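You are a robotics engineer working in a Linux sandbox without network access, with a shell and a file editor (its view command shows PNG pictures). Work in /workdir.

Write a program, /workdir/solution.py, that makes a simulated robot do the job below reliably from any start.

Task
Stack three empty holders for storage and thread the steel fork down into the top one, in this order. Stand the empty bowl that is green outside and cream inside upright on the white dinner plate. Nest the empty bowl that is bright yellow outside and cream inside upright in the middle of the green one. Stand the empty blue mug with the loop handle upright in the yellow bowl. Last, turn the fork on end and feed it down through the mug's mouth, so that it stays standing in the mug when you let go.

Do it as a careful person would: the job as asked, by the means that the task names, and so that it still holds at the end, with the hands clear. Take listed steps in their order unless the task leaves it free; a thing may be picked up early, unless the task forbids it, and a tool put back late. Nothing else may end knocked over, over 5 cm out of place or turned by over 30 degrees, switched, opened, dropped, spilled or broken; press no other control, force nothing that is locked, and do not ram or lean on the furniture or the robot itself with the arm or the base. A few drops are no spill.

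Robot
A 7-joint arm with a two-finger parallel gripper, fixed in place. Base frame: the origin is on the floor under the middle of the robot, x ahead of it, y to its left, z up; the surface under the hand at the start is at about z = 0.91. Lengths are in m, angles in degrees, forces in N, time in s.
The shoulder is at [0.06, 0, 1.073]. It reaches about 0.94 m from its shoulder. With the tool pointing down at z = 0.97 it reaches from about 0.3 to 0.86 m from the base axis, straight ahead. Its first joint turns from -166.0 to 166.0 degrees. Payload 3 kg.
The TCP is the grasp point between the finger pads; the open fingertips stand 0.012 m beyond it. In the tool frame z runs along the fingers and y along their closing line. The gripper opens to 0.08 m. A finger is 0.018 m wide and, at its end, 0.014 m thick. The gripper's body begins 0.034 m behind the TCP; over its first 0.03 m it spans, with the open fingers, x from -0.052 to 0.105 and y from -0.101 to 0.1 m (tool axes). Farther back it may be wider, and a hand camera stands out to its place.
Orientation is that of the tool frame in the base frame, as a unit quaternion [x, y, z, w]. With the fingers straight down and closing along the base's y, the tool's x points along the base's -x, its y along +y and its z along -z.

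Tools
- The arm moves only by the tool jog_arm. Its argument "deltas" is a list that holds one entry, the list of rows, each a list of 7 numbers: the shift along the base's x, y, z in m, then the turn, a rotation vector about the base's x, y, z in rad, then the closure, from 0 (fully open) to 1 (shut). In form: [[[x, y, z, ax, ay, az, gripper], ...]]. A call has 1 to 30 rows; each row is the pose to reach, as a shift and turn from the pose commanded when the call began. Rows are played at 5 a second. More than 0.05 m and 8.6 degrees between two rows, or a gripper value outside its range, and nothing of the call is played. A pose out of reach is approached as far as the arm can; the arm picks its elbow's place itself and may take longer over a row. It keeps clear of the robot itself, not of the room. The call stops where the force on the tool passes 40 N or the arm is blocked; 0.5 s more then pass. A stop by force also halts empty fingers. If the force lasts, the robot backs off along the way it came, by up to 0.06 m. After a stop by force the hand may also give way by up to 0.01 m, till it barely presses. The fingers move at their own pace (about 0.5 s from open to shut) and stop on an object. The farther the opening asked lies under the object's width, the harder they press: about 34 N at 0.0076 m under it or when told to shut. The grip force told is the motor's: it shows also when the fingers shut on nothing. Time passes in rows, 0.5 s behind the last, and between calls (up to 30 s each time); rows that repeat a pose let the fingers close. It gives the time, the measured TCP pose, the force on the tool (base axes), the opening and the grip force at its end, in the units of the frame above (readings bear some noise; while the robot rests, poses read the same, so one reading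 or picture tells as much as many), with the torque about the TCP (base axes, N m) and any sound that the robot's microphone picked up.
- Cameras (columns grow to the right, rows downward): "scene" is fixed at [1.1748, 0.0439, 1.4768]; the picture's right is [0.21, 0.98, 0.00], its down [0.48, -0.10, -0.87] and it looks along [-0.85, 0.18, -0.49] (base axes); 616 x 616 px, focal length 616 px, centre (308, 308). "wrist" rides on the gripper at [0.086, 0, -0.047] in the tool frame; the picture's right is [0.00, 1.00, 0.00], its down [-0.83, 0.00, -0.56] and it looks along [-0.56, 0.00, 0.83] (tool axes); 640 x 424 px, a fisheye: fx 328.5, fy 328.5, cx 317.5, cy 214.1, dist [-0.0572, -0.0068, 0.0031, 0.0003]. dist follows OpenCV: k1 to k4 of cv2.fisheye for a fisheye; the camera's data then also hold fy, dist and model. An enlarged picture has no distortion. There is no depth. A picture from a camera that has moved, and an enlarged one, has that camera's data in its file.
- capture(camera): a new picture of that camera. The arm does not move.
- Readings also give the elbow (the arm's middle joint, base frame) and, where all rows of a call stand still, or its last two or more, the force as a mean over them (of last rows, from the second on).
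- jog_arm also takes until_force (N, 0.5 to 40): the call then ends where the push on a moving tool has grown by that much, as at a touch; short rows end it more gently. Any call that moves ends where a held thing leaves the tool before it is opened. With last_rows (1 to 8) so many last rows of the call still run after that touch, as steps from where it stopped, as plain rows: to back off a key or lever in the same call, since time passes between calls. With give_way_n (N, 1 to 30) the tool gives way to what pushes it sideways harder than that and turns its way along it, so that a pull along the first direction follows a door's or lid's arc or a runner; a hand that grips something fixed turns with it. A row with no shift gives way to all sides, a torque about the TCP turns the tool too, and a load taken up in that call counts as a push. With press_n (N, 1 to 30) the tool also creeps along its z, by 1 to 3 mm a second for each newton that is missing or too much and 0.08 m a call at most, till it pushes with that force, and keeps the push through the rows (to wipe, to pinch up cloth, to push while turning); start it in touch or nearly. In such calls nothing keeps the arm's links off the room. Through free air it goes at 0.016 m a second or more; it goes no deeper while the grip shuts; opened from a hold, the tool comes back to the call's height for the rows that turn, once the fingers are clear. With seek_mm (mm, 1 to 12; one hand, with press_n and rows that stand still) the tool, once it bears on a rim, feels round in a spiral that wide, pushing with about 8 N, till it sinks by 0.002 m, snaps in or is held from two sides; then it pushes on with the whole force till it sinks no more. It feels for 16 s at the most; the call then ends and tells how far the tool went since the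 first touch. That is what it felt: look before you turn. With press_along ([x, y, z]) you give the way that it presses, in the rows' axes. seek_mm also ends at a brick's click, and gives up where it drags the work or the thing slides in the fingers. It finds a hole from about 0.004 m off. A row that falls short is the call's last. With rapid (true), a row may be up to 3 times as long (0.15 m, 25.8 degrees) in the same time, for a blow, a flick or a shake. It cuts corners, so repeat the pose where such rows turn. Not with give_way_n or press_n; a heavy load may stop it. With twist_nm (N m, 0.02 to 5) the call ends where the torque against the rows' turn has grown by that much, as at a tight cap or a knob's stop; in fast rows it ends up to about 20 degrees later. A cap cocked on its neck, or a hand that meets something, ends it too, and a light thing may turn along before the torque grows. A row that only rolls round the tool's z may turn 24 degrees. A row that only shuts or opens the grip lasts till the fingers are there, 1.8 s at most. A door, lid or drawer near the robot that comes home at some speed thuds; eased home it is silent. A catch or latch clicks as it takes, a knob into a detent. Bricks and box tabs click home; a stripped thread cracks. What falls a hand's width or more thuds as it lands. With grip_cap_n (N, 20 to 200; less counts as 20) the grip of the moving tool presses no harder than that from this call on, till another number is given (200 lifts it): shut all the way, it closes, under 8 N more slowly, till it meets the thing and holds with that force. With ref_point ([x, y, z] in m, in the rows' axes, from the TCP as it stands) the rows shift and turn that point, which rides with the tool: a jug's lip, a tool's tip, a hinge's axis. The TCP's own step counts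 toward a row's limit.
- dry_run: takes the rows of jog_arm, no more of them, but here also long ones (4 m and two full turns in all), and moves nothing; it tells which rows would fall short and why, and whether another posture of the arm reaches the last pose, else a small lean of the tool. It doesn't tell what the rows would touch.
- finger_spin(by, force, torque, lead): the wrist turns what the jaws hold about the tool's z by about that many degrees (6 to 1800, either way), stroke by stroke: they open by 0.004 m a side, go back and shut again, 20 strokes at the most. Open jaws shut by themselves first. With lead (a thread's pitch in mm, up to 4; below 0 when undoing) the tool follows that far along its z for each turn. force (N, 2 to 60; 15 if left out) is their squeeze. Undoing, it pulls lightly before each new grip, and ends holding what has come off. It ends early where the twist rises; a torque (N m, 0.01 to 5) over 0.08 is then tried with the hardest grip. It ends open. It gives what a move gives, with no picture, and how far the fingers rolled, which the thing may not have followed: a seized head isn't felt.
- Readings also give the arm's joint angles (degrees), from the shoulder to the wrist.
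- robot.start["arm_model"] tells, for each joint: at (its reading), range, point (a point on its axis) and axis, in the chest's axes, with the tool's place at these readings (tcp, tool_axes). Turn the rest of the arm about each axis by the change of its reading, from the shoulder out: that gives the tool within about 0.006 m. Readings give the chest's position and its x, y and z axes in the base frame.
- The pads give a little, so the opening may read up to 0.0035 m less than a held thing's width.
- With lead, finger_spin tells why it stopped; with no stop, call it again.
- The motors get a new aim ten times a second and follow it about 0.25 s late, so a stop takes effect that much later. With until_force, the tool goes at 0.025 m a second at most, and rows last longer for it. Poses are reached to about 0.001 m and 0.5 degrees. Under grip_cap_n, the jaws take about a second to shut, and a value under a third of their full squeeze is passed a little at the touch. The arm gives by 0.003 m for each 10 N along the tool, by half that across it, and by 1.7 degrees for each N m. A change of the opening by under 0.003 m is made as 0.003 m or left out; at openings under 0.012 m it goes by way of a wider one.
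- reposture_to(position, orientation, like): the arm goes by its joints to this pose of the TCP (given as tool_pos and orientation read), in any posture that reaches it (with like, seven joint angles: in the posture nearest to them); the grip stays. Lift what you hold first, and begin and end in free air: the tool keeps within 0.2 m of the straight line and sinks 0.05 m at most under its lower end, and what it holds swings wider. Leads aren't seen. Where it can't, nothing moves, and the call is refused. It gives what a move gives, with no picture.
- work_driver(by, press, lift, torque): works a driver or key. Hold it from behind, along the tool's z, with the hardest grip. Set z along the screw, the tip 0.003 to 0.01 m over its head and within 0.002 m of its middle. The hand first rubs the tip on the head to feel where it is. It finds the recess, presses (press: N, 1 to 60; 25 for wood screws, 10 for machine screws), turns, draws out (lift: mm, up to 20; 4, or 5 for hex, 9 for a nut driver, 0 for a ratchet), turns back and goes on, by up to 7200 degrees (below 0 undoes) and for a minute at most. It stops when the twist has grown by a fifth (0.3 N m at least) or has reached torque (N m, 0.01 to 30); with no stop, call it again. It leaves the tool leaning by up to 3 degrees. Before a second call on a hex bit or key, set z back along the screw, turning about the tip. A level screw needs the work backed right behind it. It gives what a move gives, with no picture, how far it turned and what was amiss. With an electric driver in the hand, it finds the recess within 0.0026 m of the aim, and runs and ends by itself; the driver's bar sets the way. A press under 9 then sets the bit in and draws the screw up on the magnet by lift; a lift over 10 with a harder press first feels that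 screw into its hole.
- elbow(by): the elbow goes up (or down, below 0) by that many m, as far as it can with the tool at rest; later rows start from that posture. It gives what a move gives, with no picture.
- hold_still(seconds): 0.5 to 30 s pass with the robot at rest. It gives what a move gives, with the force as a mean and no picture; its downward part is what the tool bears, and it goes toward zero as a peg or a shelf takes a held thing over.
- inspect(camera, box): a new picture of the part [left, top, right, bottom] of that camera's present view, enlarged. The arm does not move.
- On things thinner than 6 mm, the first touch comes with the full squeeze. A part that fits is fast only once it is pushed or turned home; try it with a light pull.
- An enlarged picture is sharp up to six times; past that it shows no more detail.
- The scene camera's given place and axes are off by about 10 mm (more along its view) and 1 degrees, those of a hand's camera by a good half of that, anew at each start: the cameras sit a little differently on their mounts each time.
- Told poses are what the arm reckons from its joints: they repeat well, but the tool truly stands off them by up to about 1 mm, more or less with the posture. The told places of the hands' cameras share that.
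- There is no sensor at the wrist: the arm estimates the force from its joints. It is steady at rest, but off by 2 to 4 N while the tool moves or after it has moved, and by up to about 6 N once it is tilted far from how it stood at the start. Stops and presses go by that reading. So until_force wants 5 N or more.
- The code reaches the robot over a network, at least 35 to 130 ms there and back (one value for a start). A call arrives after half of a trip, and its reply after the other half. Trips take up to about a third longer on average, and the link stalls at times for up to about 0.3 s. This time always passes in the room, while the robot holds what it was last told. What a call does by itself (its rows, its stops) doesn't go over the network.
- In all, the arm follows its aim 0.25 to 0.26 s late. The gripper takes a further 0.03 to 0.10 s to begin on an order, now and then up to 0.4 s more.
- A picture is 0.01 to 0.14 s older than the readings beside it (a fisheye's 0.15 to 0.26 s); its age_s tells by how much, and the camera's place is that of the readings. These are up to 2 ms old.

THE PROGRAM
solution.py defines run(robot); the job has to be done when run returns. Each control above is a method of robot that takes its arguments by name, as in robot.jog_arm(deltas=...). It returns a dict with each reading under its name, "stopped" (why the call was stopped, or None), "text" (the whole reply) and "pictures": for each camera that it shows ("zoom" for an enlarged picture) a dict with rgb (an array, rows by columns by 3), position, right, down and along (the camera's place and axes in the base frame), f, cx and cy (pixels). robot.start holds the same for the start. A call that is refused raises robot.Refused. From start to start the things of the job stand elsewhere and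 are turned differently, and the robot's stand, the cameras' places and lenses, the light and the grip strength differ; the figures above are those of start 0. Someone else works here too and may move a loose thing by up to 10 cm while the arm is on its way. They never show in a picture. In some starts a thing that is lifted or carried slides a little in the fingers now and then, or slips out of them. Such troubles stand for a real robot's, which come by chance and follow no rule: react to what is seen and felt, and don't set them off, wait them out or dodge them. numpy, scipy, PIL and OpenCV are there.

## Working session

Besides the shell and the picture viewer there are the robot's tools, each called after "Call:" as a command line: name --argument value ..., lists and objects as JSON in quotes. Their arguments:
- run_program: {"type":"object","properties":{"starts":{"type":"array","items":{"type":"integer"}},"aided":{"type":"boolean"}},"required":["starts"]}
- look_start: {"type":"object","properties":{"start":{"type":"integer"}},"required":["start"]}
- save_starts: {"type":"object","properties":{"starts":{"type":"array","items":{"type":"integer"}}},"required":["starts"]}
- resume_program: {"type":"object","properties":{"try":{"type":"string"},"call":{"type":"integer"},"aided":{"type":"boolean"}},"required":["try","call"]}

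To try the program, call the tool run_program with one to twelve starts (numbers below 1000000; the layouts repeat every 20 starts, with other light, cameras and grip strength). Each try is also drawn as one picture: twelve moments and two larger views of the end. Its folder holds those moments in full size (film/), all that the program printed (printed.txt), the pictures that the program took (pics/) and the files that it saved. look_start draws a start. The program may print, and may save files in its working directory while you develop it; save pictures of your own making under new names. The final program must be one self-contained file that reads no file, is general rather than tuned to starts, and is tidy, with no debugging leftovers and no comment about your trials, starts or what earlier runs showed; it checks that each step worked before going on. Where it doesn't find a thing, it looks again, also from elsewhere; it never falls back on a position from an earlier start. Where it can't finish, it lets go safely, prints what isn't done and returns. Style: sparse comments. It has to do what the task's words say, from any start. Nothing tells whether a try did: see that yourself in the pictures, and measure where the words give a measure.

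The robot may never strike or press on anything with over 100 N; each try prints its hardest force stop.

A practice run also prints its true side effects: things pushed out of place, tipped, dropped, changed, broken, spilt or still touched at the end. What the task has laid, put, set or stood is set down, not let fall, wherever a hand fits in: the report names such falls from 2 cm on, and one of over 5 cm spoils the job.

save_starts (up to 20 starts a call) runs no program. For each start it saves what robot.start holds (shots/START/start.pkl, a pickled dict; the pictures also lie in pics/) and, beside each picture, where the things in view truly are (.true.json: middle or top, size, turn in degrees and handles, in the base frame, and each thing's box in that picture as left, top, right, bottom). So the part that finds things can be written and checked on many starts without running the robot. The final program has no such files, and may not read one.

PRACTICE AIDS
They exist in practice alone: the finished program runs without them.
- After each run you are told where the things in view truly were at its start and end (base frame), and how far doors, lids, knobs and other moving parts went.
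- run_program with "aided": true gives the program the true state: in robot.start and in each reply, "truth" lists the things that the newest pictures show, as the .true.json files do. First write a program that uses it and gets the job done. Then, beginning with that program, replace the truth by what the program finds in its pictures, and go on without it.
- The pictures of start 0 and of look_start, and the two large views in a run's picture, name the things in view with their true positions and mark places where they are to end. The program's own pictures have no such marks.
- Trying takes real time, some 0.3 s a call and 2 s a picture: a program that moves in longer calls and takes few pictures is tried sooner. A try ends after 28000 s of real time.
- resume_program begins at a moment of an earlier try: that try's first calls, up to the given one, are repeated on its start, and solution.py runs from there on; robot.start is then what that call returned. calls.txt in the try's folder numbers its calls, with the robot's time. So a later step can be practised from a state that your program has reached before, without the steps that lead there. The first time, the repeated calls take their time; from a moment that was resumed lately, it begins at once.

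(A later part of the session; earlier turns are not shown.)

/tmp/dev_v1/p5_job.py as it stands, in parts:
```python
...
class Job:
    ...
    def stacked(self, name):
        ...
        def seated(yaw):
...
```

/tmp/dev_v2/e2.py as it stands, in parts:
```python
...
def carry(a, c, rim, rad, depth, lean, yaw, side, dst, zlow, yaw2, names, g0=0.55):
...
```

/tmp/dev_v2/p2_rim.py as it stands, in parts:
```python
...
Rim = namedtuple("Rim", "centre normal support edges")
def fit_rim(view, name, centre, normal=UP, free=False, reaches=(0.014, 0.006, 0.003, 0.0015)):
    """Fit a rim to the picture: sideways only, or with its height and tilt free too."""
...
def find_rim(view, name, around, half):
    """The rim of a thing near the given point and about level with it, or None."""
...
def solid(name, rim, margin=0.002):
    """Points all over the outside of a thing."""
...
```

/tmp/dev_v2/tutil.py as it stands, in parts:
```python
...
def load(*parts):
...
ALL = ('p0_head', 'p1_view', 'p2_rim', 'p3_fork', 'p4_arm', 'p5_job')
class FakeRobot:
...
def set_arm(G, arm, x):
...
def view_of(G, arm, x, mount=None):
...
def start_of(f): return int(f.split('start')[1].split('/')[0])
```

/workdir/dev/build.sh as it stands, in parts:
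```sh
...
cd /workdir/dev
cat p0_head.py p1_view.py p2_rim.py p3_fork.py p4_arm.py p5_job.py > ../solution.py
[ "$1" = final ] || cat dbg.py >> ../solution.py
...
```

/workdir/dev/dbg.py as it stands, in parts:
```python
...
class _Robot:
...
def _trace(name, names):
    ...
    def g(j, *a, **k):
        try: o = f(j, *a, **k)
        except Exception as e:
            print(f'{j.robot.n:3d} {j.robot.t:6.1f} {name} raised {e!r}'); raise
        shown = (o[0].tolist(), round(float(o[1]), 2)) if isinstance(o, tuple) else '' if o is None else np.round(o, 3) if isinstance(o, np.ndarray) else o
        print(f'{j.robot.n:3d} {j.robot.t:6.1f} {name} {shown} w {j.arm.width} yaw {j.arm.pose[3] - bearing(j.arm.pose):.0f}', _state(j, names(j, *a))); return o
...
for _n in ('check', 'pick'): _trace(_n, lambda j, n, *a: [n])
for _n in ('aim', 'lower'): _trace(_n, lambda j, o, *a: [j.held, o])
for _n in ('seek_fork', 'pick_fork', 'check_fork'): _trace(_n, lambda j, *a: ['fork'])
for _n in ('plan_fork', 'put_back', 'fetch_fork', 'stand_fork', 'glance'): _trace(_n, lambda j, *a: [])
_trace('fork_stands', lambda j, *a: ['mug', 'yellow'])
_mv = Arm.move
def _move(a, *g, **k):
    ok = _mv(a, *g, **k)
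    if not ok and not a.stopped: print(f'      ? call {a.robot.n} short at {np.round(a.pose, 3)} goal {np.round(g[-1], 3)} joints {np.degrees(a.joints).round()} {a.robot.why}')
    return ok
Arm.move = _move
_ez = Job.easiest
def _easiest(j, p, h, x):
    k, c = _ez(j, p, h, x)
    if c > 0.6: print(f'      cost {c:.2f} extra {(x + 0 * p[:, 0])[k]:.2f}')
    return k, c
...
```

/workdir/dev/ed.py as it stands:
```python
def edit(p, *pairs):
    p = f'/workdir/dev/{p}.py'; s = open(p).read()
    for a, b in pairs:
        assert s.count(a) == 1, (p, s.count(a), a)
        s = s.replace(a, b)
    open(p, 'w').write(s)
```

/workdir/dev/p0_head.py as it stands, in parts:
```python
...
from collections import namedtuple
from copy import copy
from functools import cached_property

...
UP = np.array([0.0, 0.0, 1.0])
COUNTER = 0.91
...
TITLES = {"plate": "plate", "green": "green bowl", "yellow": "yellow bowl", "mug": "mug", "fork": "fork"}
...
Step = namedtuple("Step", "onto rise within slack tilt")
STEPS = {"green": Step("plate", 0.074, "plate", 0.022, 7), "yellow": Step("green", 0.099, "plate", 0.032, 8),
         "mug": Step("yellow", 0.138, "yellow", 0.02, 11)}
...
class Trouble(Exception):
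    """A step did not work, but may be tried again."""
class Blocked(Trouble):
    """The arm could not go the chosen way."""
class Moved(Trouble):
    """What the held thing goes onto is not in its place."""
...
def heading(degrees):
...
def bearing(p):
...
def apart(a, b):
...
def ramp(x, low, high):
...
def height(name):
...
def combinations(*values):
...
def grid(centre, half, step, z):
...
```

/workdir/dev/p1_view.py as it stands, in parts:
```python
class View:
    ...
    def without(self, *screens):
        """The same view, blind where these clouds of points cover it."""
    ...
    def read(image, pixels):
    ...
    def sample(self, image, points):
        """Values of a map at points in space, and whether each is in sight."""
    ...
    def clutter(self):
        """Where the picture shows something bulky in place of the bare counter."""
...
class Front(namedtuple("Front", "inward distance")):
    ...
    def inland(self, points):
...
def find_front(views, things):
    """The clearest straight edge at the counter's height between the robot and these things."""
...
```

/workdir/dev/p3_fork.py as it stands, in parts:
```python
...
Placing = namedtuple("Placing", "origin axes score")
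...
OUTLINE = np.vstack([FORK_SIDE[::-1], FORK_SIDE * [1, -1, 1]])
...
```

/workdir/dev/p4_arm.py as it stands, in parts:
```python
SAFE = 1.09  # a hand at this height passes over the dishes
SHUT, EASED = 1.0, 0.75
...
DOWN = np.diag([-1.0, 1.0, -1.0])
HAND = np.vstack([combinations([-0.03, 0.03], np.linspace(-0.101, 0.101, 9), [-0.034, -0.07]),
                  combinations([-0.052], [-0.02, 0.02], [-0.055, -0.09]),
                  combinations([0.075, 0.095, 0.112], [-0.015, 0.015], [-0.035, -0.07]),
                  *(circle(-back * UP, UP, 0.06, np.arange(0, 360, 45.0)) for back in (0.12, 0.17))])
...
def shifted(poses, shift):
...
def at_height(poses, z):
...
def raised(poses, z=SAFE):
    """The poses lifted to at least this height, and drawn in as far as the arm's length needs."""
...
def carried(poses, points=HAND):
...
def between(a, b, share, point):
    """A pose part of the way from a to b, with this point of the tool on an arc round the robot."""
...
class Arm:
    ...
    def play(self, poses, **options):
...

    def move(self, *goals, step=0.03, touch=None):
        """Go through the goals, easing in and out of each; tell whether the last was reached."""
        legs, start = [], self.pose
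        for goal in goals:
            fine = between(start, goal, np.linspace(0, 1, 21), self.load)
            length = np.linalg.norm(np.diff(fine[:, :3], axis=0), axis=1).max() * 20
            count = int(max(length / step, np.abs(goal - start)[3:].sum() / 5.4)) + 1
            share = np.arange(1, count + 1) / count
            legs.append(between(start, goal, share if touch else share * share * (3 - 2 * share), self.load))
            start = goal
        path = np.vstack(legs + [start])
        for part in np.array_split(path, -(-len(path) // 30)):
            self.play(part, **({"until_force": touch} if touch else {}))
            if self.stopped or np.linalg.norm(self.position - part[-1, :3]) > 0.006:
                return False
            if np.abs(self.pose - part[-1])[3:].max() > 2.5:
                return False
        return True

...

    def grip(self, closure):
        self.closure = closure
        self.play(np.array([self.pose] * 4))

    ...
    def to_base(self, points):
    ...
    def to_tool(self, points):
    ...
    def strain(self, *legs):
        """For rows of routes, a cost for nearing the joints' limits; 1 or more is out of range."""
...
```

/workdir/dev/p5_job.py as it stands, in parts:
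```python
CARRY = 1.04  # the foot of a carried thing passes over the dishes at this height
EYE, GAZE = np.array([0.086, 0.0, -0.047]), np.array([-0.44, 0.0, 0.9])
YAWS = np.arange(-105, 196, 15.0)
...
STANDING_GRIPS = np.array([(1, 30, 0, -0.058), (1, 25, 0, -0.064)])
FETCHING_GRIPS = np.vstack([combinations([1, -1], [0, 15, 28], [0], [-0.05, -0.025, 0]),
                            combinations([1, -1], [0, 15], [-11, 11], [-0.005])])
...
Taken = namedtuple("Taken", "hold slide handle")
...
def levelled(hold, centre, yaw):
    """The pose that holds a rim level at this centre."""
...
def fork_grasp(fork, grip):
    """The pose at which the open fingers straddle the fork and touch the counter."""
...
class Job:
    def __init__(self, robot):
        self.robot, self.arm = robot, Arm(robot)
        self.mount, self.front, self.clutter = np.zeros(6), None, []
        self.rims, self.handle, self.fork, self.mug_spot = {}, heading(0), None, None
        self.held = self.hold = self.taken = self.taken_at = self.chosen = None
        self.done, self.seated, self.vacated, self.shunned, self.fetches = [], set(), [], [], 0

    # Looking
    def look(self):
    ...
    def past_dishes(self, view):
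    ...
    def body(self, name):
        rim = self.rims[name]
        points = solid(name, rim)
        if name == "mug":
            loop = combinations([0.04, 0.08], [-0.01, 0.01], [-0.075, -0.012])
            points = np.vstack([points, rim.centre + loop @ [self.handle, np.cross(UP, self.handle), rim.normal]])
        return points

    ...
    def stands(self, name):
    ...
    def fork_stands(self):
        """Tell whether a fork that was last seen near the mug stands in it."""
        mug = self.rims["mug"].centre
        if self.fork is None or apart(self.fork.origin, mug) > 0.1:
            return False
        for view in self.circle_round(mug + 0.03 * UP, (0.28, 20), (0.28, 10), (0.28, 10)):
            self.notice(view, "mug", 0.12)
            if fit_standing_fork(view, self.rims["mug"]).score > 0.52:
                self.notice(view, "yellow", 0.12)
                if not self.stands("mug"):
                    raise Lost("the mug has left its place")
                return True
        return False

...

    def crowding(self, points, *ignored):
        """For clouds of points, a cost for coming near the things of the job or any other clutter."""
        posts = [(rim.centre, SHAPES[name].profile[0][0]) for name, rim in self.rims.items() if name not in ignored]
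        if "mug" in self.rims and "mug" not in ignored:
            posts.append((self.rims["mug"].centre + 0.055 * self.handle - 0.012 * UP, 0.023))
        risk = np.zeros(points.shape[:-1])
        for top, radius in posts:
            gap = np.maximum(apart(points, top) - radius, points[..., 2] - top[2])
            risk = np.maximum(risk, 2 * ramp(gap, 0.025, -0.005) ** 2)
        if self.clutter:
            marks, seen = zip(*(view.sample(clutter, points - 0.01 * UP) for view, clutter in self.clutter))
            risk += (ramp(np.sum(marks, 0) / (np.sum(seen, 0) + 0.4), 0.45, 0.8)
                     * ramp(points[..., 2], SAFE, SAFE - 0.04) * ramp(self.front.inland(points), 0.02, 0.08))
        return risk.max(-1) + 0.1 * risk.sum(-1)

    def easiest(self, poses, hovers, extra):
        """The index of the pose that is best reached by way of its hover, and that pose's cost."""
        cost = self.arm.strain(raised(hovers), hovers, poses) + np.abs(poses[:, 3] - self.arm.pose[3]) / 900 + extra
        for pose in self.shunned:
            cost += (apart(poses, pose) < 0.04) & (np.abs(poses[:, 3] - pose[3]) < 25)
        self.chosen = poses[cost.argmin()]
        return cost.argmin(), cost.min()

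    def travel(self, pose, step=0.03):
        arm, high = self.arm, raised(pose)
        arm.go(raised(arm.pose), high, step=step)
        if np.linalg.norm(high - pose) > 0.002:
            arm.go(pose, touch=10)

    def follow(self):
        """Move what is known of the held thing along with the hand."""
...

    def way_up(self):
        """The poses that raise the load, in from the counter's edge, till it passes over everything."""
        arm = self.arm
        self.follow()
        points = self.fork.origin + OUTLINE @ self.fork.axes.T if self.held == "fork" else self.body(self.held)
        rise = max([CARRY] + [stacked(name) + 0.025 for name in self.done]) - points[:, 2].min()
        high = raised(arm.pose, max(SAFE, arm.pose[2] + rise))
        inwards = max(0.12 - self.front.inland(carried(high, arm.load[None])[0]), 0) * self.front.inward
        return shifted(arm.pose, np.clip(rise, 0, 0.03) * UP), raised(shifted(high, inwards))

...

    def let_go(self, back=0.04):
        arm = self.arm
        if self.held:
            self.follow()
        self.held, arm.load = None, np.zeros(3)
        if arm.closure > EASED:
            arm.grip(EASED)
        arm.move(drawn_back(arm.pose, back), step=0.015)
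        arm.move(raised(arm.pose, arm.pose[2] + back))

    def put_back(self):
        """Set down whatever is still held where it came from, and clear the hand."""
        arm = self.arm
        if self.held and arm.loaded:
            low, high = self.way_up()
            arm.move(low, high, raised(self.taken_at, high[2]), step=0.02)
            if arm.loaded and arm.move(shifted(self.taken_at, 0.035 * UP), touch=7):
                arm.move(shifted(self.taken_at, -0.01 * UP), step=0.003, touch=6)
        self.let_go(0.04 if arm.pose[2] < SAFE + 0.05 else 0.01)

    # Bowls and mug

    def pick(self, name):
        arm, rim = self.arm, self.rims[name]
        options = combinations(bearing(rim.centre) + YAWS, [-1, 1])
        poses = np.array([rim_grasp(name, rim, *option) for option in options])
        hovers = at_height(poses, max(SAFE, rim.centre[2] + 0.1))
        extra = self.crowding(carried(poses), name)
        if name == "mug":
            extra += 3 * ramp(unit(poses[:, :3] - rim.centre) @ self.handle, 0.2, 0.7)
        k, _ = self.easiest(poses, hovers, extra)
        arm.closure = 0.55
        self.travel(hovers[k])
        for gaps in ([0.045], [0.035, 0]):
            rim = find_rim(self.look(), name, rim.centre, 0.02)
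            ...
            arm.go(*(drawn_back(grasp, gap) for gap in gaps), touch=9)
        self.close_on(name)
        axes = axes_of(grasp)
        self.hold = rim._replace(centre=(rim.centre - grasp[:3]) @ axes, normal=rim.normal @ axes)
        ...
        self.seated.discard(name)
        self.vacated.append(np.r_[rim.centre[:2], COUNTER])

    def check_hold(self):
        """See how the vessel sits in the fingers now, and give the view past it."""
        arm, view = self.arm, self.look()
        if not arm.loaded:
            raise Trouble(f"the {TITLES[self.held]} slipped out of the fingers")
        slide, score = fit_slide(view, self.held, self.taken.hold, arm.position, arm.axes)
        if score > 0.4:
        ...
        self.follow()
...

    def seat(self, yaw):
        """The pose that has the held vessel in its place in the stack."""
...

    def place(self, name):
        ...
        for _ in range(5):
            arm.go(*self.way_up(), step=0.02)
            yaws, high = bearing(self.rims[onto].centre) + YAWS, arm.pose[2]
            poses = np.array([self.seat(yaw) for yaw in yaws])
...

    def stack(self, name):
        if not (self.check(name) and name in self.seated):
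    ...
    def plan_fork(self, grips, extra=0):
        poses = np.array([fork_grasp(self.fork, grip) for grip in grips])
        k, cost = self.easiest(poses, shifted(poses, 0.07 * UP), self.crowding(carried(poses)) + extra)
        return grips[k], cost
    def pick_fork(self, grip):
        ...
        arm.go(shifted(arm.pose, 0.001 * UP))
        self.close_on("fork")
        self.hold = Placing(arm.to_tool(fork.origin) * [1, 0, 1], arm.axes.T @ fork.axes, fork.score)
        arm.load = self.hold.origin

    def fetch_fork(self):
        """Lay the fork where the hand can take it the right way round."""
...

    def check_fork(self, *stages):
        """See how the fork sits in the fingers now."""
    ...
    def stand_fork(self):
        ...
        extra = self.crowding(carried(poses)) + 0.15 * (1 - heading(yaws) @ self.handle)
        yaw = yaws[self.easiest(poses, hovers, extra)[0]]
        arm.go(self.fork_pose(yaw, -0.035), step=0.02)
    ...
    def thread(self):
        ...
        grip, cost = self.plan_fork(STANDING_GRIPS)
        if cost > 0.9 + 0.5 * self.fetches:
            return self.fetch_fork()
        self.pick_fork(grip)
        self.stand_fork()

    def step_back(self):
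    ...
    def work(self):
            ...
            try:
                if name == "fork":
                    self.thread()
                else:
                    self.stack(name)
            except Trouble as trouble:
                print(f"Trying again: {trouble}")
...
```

View /tmp/a.png

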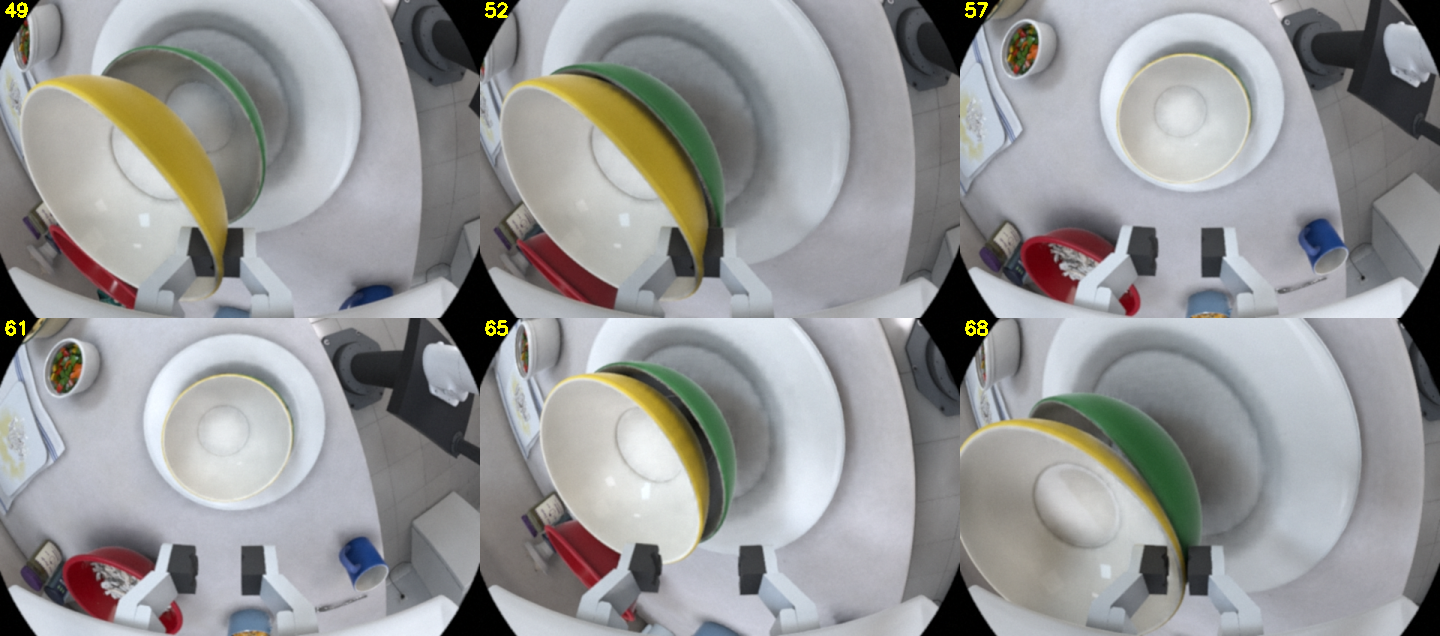

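```bash
cd /workdir && cat > dev/t21.py <<'EOF'
import sys, glob; sys.path.insert(0, 'dev')
from tutil import *
G = load(*ALL); globals().update(G)
R = {k: [] for k in STEPS}; rng = np.random.default_rng(0)
for f in sorted(glob.glob('runs/02[23]_*/log.pkl')):
    L = pickle.load(open(f, 'rb')); j = Job(FakeRobot(start_of(f))); last = None
    for x in L:
        first = 'lower' in x['by'] and last == 'aim'; last = x['by'][-3]
        if not first: continue
        name = x['held']; onto = STEPS[name].onto; v = view_of(G, j.arm, x)
        j.rims = {k: Rim(*r, 0, 0) for k, r in x['rims'].items()}; j.held = name; j.hold = Rim(*x['hold'], 0, 0); j.handle = x['handle']
        j.rims[name] = Rim(j.arm.to_base(j.hold.centre), j.arm.axes @ j.hold.normal, 0, 0)
        v = v.without(j.body(name)); t = j.rims[onto]
        rim = fit_rim(v, onto, t.centre + [0.002, -0.002, 0], t.normal, reaches=(0.008, 0.003, 0.0015))
        fr = find_rim(v, onto, t.centre, 0.03)
        false = 0
        for _ in range(12):
            c = t.centre + rng.uniform(0.025, 0.1) * heading(rng.uniform(0, 360))
            r = fit_rim(v, onto, c, t.normal, reaches=(0.008, 0.003, 0.0015))
            if r and apart(r.centre, c) < 0.01: false = max(false, r.support)
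        R[name].append((rim.support, len(rim.edges.angles), apart(rim.centre, t.centre) * 1000, apart(fr.centre, t.centre) * 1000 if fr else -1, false))
np.set_printoptions(suppress=True, precision=2, linewidth=170)
for k, r in R.items(): print(k); print(np.array(r).T)
EOF
python dev/t21.py
```

```text
green
[[ 0.69  0.75  0.58  0.65  0.73  0.5   0.77  0.65  0.6   0.71  0.67  0.75  0.79  0.78  0.6   0.52]
 [33.   36.   28.   31.   35.   24.   37.   31.   29.   34.   32.   36.   38.   39.   29.   25.  ]
 [ 1.13  0.74  1.15  0.65  0.5   0.53  0.71  1.24  0.17  0.77  0.71  0.32  0.4   0.56  0.44  0.69]
 [ 1.13  0.69  1.14  0.65  0.49  0.07  0.71  1.25  0.16  0.78  0.68  0.31  0.41  0.51  0.45  1.05]
 [ 0.15  0.    0.34  0.    0.17  0.23  0.27  0.    0.17  0.25  0.23  0.    0.    0.15  0.    0.23]]
yellow
[[ 0.98  0.98  0.75  0.81  1.    1.    0.98  1.    1.    0.92  1.    1.    1.    1.    1.  ]
 [50.   51.   41.   43.   54.   52.   48.   54.   52.   49.   53.   51.   57.   49.   50.  ]
 [ 0.6   0.34  0.54  0.62  0.39  0.23  0.57  0.4   0.58  0.71  0.09  0.62  0.13  0.75  0.61]
 [ 0.6   0.34  0.52  0.61  0.39  0.23  0.57  0.4   0.57  0.71  0.09  0.62  0.13  0.75  0.61]
 [ 0.    0.27  0.29  0.    0.23  0.28  0.3   0.    0.    0.24  0.    0.16  0.    0.    0.33]]
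mug
[[ 0.97  0.77  0.81  0.86  0.96  1.    1.    0.96  1.    0.95  1.    0.96  0.83]
 [71.   53.   61.   63.   71.   71.   71.   71.   51.   70.   71.   51.   40.  ]
 [ 0.74  0.36  0.55  0.25  0.55  0.22  0.35  0.32  0.13  0.39  0.41  0.48  0.65]
 [ 0.74  0.34  0.51  0.24  0.55  0.21  0.35  0.32  0.13  0.39  0.41  0.48  0.65]
 [ 0.3   0.29  0.23  0.33  0.14  0.38  0.35  0.    0.    0.23  0.27  0.4   0.21]]
```

```bash
cd /workdir/dev && python - <<'EOF'
from ed import edit
s = open('p5_job.py').read()
def cut(a, b): i = s.index(a); return s[i:s.index(b, i)]
a = open('p4_arm.py').read()
i = a.index('    def move(self'); old_move = a[i:a.index('    def grip(self')]
edit('p0_head', ('from copy import copy\n', 'from contextlib import suppress\nfrom copy import copy\n'),
 ('Step("plate", 0.074, "plate", 0.022, 7), "yellow": Step("green", 0.099, "plate", 0.032, 8)', 'Step("plate", 0.074, "plate", 0.035, 7), "yellow": Step("green", 0.099, "plate", 0.04, 7)'))
edit('p4_arm',
('''HAND = np.vstack([combinations([-0.03, 0.03],''', '''HAND = np.vstack([combinations([0], [-0.032, -0.008, 0.008, 0.032], [0.012]),
                  combinations([-0.03, 0.03],'''),
(old_move, '''    def leg(self, start, goal, step, eased=True):
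        fine = between(start, goal, np.linspace(0, 1, 21), self.load)
        length = np.linalg.norm(np.diff(fine[:, :3], axis=0), axis=1).max() * 20
        count = int(max(length / step, np.abs(goal - start)[3:].sum() / 5.4)) + 1
        share = np.arange(1, count + 1) / count
        return between(start, goal, share * share * (3 - 2 * share) if eased else share, self.load)

    def trace(self, *legs, touch=None):
        """Go along these poses; tell whether the last was reached."""
        path = np.vstack([*legs, legs[-1][-1]])
        for part in np.array_split(path, -(-len(path) // 30)):
            self.play(part, **({"until_force": touch} if touch else {}))
            if self.stopped or np.linalg.norm(self.position - part[-1, :3]) > 0.006:
                return False
            if np.abs(self.pose - part[-1])[3:].max() > 2.5:
                return False
        return True

    def move(self, *goals, step=0.03, touch=None):
        legs = (self.leg(start, goal, step, not touch) for start, goal in zip((self.pose, *goals), goals))
        return self.trace(*legs, touch=touch)

    def insist(self, reached):
        if self.closure == SHUT and not self.loaded:
            raise Trouble("the load slipped out of the fingers")
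        if not reached:
            raise Blocked(self.stopped or "the arm fell short")

    def go(self, *goals, **options):
        self.insist(self.move(*goals, **options))

'''))
edit('p5_job',
('''CARRY = 1.04  # the foot of a carried thing passes over the dishes at this height
''', ''),
('''        self.held = self.hold = self.taken = self.taken_at = self.chosen = None
        self.done, self.seated, self.vacated, self.shunned, self.fetches = [], set(), [], [], 0
''', '''        self.held = self.hold = self.taken = self.grip = self.chosen = None
        self.done, self.seated, self.homes, self.shunned, self.fetches = [], set(), {}, [], 0
'''),
('''        rim = self.rims[name]
        points = solid(name, rim)
''', '''        if name == "fork":
            return self.fork.origin + OUTLINE @ self.fork.axes.T
        rim = self.rims[name]
        points = solid(name, rim)
'''),
('''                if not self.stands("mug"):
                    raise Lost''', '''                if apart(self.rims["mug"].centre, self.rims["yellow"].centre) > 0.03:
                    raise Lost'''),
('''    def crowding(self, points, *ignored):
        """For clouds of points, a cost for coming near the things of the job or any other clutter."""
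''', '''    def risk(self, points, *ignored):
        """For each point, how near it comes to the things of the job or any other clutter."""
'''),
('''        return risk.max(-1) + 0.1 * risk.sum(-1)
''', '''        return risk

    def crowding(self, clouds, *ignored):
        risk = self.risk(clouds, *ignored)
        return risk.max(-1) + 0.1 * risk.sum(-1)
'''),
('''    def easiest(self, poses, hovers, extra):
        """The index of the pose that is best reached by way of its hover, and that pose's cost."""
''', '''    def easiest(self, poses, extra, hovers=None):
        """The index of the pose that is best reached from above it, and that pose's cost."""
        hovers = shifted(poses, 0.07 * UP) if hovers is None else hovers
'''),
('''    def travel(self, pose, step=0.03):
        arm, high = self.arm, raised(pose)
        arm.go(raised(arm.pose), high, step=step)
''', '''    def travel(self, pose):
        arm, high = self.arm, raised(pose)
        arm.go(raised(arm.pose), high)
'''),
(cut('    def way_up(self):', '    def let_go('), '''    def carry(self, goal):
        """Take the load to above the goal, as low as is safe, so that a slip does the least harm."""
        arm = self.arm
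        self.follow()
        poses = arm.leg(arm.pose, goal, 0.02)
        points = carried(poses, np.vstack([HAND, arm.to_tool(self.body(self.held)[::3])]))
        rises = COUNTER + 0.04 - points[..., 2].min(1)[:, None] + np.arange(0, 0.2, 0.005)
        risky = self.risk(points[:, None] + rises[..., None, None] * UP, self.held).max(-1) > 0.05
        heights = poses[:, 2] + np.where(risky, rises + 0.005, rises[:, :1]).max(1)
        rows = np.arange(len(poses))
        poses = raised(at_height(poses, (heights - 0.015 * np.abs(rows - rows[:, None])).max(1)[:, None]), COUNTER)
        arm.insist(arm.trace(arm.leg(arm.pose, poses[0], 0.012), poses))

    def set_down(self, pose):
        if self.arm.move(shifted(pose, 0.025 * UP), touch=7):
            self.arm.move(shifted(pose, -0.015 * UP), step=0.003, touch=6)

    def close_on(self, name, widest):
        self.arm.grip(SHUT)
        if not self.arm.loaded or self.arm.width > widest:
            raise Blocked(f"the fingers missed the {TITLES[name]}")
        self.held = name

'''),
(cut('    def put_back(self):', '    # Bowls and mug'), '''    def put_back(self):
        """Set whatever is still held down on the counter, and clear the hand."""
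        arm = self.arm
        if self.held and arm.loaded:
            if self.held == "fork":
                pose = self.fork_bed()
            else:
                centre = self.homes[self.held] + height(self.held) * UP
                pose = levelled(self.hold, centre, self.best_yaw(centre))
            with suppress(Trouble):
                self.carry(pose)
            if arm.loaded:
                self.set_down(at_height(arm.pose, pose[2]))
        self.let_go(0.04 if arm.pose[2] < SAFE + 0.05 else 0.01)

'''),
('''        hovers = at_height(poses, max(SAFE, rim.centre[2] + 0.1))
''', '''        hovers = at_height(poses, max(SAFE, rim.centre[2] + 0.1))
'''),
('k, _ = self.easiest(poses, hovers, extra)', 'k, _ = self.easiest(poses, extra, hovers)'),
('self.close_on(name)\n        axes', 'self.close_on(name, 0.008)\n        axes'),
('''        self.vacated.append(np.r_[rim.centre[:2], COUNTER])
''', '''        self.homes.setdefault(name, np.r_[rim.centre[:2], COUNTER])
'''),
(cut('    def seat(self, yaw):', '    def stack(self'), '''    def best_yaw(self, centre, *ignored):
        """The yaw of the hand that best brings the held rim to this centre."""
        yaws = bearing(centre) + YAWS
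        poses = np.array([levelled(self.hold, centre, yaw) for yaw in yaws])
        return yaws[self.easiest(poses, self.crowding(carried(poses), self.held, *ignored))[0]]

    def seat(self, yaw):
        """The pose that has the held vessel in its place in the stack."""
        centre = np.r_[self.rims[STEPS[self.held].onto].centre[:2], stacked(self.held)]
        if self.held == "mug":
            centre -= 0.005 * heading(yaw + self.taken.handle)  # leaves room for the handle
        return levelled(self.hold, centre, yaw)

    def place(self, name):
        arm, onto = self.arm, STEPS[name].onto
        for _ in range(5):
            yaw = self.best_yaw(np.r_[self.rims[onto].centre[:2], stacked(name)], onto)
            self.carry(self.seat(yaw))
            self.aim(onto)
            seat = self.seat(yaw)
            if apart(seat, arm.pose) < 0.015:
                self.set_down(seat)
                self.check_hold()
                if arm.stopped and abs(self.rims[name].centre[2] - stacked(name)) < 0.013:
                    self.seated.add(name)
                    return self.let_go()
        raise Blocked(f"the {TITLES[name]} would not seat")

    def aim(self, onto):
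        """Find what the held vessel goes onto."""
        before = self.rims[onto].centre
        rim = find_rim(self.check_hold(), onto, before, 0.03)
        for rise in (0.04, 0.06):
            if not rim:
                self.arm.go(raised(self.arm.pose, self.arm.pose[2] + rise), step=0.015)
                rim = find_rim(self.check_hold(), onto, before, 0.14)
        if not rim or (onto in STEPS and apart(rim.centre, before) > 0.015):
            raise Moved(f"the {TITLES[onto]} is no longer where it was")
        self.rims[onto] = rim

'''),
('k, cost = self.easiest(poses, shifted(poses, 0.07 * UP), self.crowding(carried(poses)) + extra)', 'k, cost = self.easiest(poses, self.crowding(carried(poses)) + extra)'),
('''        self.close_on("fork")
''', '''        self.close_on("fork", 0.015)
'''),
('''        arm.load = self.hold.origin
''', '''        self.grip, arm.load = grip, self.hold.origin
        self.homes.setdefault("fork", fork.origin)
'''),
(cut('    def fetch_fork(self):', '    def check_fork('), '''    def fork_bed(self):
        """The pose that lays the held fork where the hand can best take it the right way round."""
        arm, ends = self.arm, list(self.homes.values())
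        places = [(a + b) / 2 for i, a in enumerate(ends) for b in ends[i:]]
        turns = Rotation.from_rotvec(np.arange(0, 360, 20)[:, None] * UP, degrees=True).as_matrix()
        forks = [Placing(place, turn, 0) for place in places for turn in turns]
        poses, later = (np.array([fork_grasp(fork, grip) for fork in forks]) for grip in (self.grip, STANDING_GRIPS[0]))
        lying = np.array([fork.origin + OUTLINE[::6] @ fork.axes.T + 0.02 * UP for fork in forks])
        extra = (self.crowding(lying) + self.crowding(carried(poses)) + self.crowding(carried(later))
                 + arm.strain(raised(later), later) + apart(poses, arm.pose)
                 + ramp(self.front.inland(lying).min(1), 0.05, 0))
        return poses[self.easiest(poses, extra)[0]]

'''),
('''        arm.go(*self.way_up(), step=0.02)
        self.check_fork''', '''        inwards = max(0.14 - self.front.inland(self.fork.origin), 0) * self.front.inward
        arm.go(shifted(arm.pose, 0.02 * UP), raised(shifted(arm.pose, inwards), SAFE + 0.02), step=0.02)
        self.check_fork'''),
('yaw = yaws[self.easiest(poses, hovers, extra)[0]]', 'yaw = yaws[self.easiest(poses, extra, hovers)[0]]'),
('''        if cost > 0.9 + 0.5 * self.fetches:
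            return self.fetch_fork()
        self.pick_fork(grip)
        self.stand_fork()
''', '''        if cost < 0.9 + 0.5 * self.fetches:
            self.pick_fork(grip)
            self.stand_fork()
        else:
            self.pick_fork(self.plan_fork(FETCHING_GRIPS, np.abs(FETCHING_GRIPS) @ [0, 0, 0.025, 8])[0])
            self.put_back()
            self.fetches += 1
'''),
('''        arm, view = self.arm, self.look()
        if not arm.loaded:
            raise Trouble(f"the {TITLES[self.held]} slipped out of the fingers")
''', '''        arm, view = self.arm, self.look()
        arm.insist(True)
'''),
('''        arm, view = self.arm, self.look()
        if not arm.loaded:
            raise Trouble("the fork slipped out of the fingers")
''', '''        arm, view = self.arm, self.look()
        arm.insist(True)
'''))
edit('p4_arm', ('''    def insist(self, reached):
        if self.closure == SHUT and not self.loaded:
            raise Trouble("the load slipped out of the fingers")
        if not reached:''', '''    def check_load(self):
        if self.closure == SHUT and not self.loaded:
            raise Trouble("the load slipped out of the fingers")

    def insist(self, reached):
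        self.check_load()
        if not reached:'''))
s = open('p5_job.py').read().replace('arm.insist(True)', 'arm.check_load()'); open('p5_job.py', 'w').write(s)
edit('dbg', ("for _n in ('aim', 'lower'): _trace(_n, lambda j, o, *a: [j.held, o])", "_trace('aim', lambda j, o, *a: [j.held, o])\n_trace('check_hold', lambda j, *a: [j.held])"),
 ("'put_back', 'fetch_fork', 'stand_fork'", "'put_back', 'stand_fork'"),
 ("def _easiest(j, p, h, x):\n    k, c = _ez(j, p, h, x)", "def _easiest(j, p, x, h=None):\n    k, c = _ez(j, p, x, h)"),
 ("else '' if o is None else", "else '' if o is None or isinstance(o, View) else"),
 ('''_mv = Arm.move
def _move(a, *g, **k):
    ok = _mv(a, *g, **k)
''', '''_mv = Arm.trace
def _move(a, *g, **k):
    if _tb.extract_stack()[-2].name == 'carry': print('      route', np.round((g[1][::2, 2] - a.pose[2]) * 100).astype(int))
    ok = _mv(a, *g, **k)
'''), ("goal {np.round(g[-1], 3)}", "goal {np.round(g[-1][-1], 3)}"), ("Arm.move = _move", "Arm.trace = _move"))
EOF
cd ..; sh dev/build.sh; python dev/lint.py
cat > dev/t22.py <<'EOF'
# planned carry heights, from logged states
import sys, glob, time; sys.path.insert(0, 'dev')
from tutil import *
G = load(*ALL); globals().update(G)
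for f in sys.argv[1:]:
    L = pickle.load(open(f + '/log.pkl', 'rb')); j = Job(FakeRobot(start_of(f + '/')))
    S = [x for x in L if 'survey' in x['by']]; y = L[len(S)]
    j.rims = {k: Rim(*v, 0, 0) for k, v in y['rims'].items()}; j.handle = y['handle']
    V = [view_of(G, j.arm, x, y['mount']) for x in S]; bare = [j.past_dishes(v) for v in V]
    j.clutter = [(v, b.clutter) for v, b in zip(V, bare)]; j.front = find_front(bare, np.array([r.centre for r in j.rims.values()]))
    for x, n in zip(L, L[1:]):
        if x['held'] in STEPS and x['by'][-2] == 'pick' and n['hold']:
            set_arm(G, j.arm, x); j.rims = {k: Rim(*v, 0, 0) for k, v in x['rims'].items()}; j.handle = x['handle']; j.held = x['held']
            j.hold = Rim(*x['hold'], 0, 0); j.taken = Taken(j.hold, 0, bearing(j.handle) - x['pose'][3]); j.arm.load = j.hold.centre
            def tr(*legs):
                p = np.vstack(legs); print(f[5:], j.held, len(p), f'{time.time() - t0:.1f}s', f'{np.linalg.norm(np.diff(p[:, :3], axis=0), axis=1).max():.3f}', np.round((legs[1][:, 2] - x['pose'][2]) * 100).astype(int)); return True
            j.arm.trace = tr; j.arm.closure = 0; t0 = time.time(); j.carry(j.seat(n['pose'][3]))
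EOF
python dev/t22.py runs/023_start{13,15,19,20,26} runs/022_start{2,3}
```

```text
1357 ../solution.py
undefined set()
unused set() set()
unknown attrs {'__dict__', 'inward'}
long [] 1251 lines
023_start13 green 31 0.1s 0.031 [18 17 16 15 15 17 18 18 17 16 16 16 15 15 13]
023_start13 yellow 31 0.0s 0.030 [18 18 18 18 18 18 18 18 17 15 15 16 15 15 15]
023_start13 mug 22 0.0s 0.031 [ 4  4  4  4  4  5  6  8  9 11 12 14 15 15 15 15 13 12]
023_start15 green 30 0.1s 0.032 [18 17 15 14 12 13 15 16 18 16 15 13 12 10]
023_start15 yellow 30 0.0s 0.032 [15 15 13 14 14 15 17 18 18 18 17 15 14 12 11 10 12]
023_start19 green 32 0.1s 0.030 [16 15 15 13 12 11 13 14 15 13 12 10  9  7  6  5  5  5  5]
023_start19 yellow 31 0.0s 0.032 [18 18 18 18 16 15 13 12 10  9  9  9  9  9  9]
023_start19 mug 44 0.1s 0.030 [17 16 14 15 15 14 12 11  9  8  6  5  6  6  6  7  9 10 12 12 12 12 12 12
 12 12 12 12 12]
023_start20 green 35 0.1s 0.031 [18 18 18 17 15 14 12 13 15 16 16 15 13 12 11 11 11  9 10]
023_start20 yellow 27 0.0s 0.030 [18 16 15 13 14 14 12 11  9  9  9  9]
023_start20 mug 24 0.0s 0.031 [ 4  4  4  4  4  4  4  6  7  9 10 12 12 12 12 12 12 12 12 12]
023_start26 green 26 0.1s 0.033 [13 14 13 11 10 12 13 15 16 16 15 15 14 14 14]
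023_start26 yellow 28 0.0s 0.032 [14 13 13 14 14 15 14 14 15 17 15 14 12 12 13 14]
023_start26 mug 25 0.1s 0.030 [ 4  4  4  4  4  4  4  4  6  7  9 10 12 12 12 12 12 12 12 12 12]
022_start2 green 36 0.1s 0.030 [18 18 17 16 14 13 12 13 15 15 14 12 11  9  8  6  5  5  5  5]
022_start2 yellow 29 0.1s 0.031 [17 18 18 18 16 15 13 12 10 10 10 10 10 10 10]
022_start2 mug 22 0.1s 0.033 [ 4  4  4  4  4  4  6  7  9 10 12 12 12 12 12 12 12 12]
022_start3 green 30 0.1s 0.031 [16 16 15 14 12 14 12 11 12 14 12 11  9  8  6  5]
022_start3 green 26 0.0s 0.031 [14 12 11 11 13 11 11 12 11  9  8  6  5  5]
022_start3 yellow 27 0.0s 0.030 [16 15 13 15 15 14 14 12 11  9  9  9  9]
022_start3 mug 18 0.0s 0.029 [ 4  4  6  7  9 10 12 12 12 12 12 12 12 12]
```

```bash
cd /workdir && cat > dev/t23.py <<'EOF'
import sys, glob, time, os; sys.path.insert(0, 'dev')
from tutil import *
G = load(*ALL); globals().update(G)
ims = []
for f in sys.argv[1:]:
    L = pickle.load(open(f + '/log.pkl', 'rb')); j = Job(FakeRobot(start_of(f + '/')))
    S = [x for x in L if 'survey' in x['by']]; y = L[len(S)]
    j.rims = {k: Rim(*v, 0, 0) for k, v in y['rims'].items()}; j.handle = y['handle']
    V = [view_of(G, j.arm, x, y['mount']) for x in S]; bare = [j.past_dishes(v) for v in V]
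    front = find_front(bare, np.array([r.centre for r in j.rims.values()]))
    P = grid([0.55, 0.42], 0.5, 0.0028, COUNTER + 0.04)[::-1, ::-1]
    acc = 0; w = 1e-9
    for v in V:
        k = v.sample(v.light, P)[1] / ((P - v.position) ** 2).sum(-1) ** 6
        acc = acc + np.stack([v.sample(v.rgb[..., c].astype(np.float32), P)[0] for c in range(3)], -1) * k[..., None]; w = w + k
    top = (acc / w[..., None]).astype(np.uint8)
    col = [top]
    Q = P[None] + (np.arange(0.01, 0.17, 0.01) - 0.04)[:, None, None, None] * UP
    marks, seen = zip(*(v.sample(b.clutter, Q) for v, b in zip(V, bare)))
    ratio = np.sum(marks, 0) / (np.sum(seen, 0) + 0.2)
    for thr in (0.6, 0.75):
        H = np.cumprod(ratio > thr, 0).sum(0) * (front.inland(P) > 0.03)
        im = cv2.applyColorMap((H * 16).clip(0, 255).astype(np.uint8), cv2.COLORMAP_TURBO)[..., ::-1]
        col.append(np.where(H[..., None] > 0, 0.7 * im + 0.3 * top, top).astype(np.uint8))
    ims.append(np.vstack(col))
cv2.imwrite('/tmp/a.png', np.hstack(ims)[..., ::-1])
EOF
python dev/t23.py runs/023_start{13,15,20} runs/021_start7
```

```text
(no output)
```

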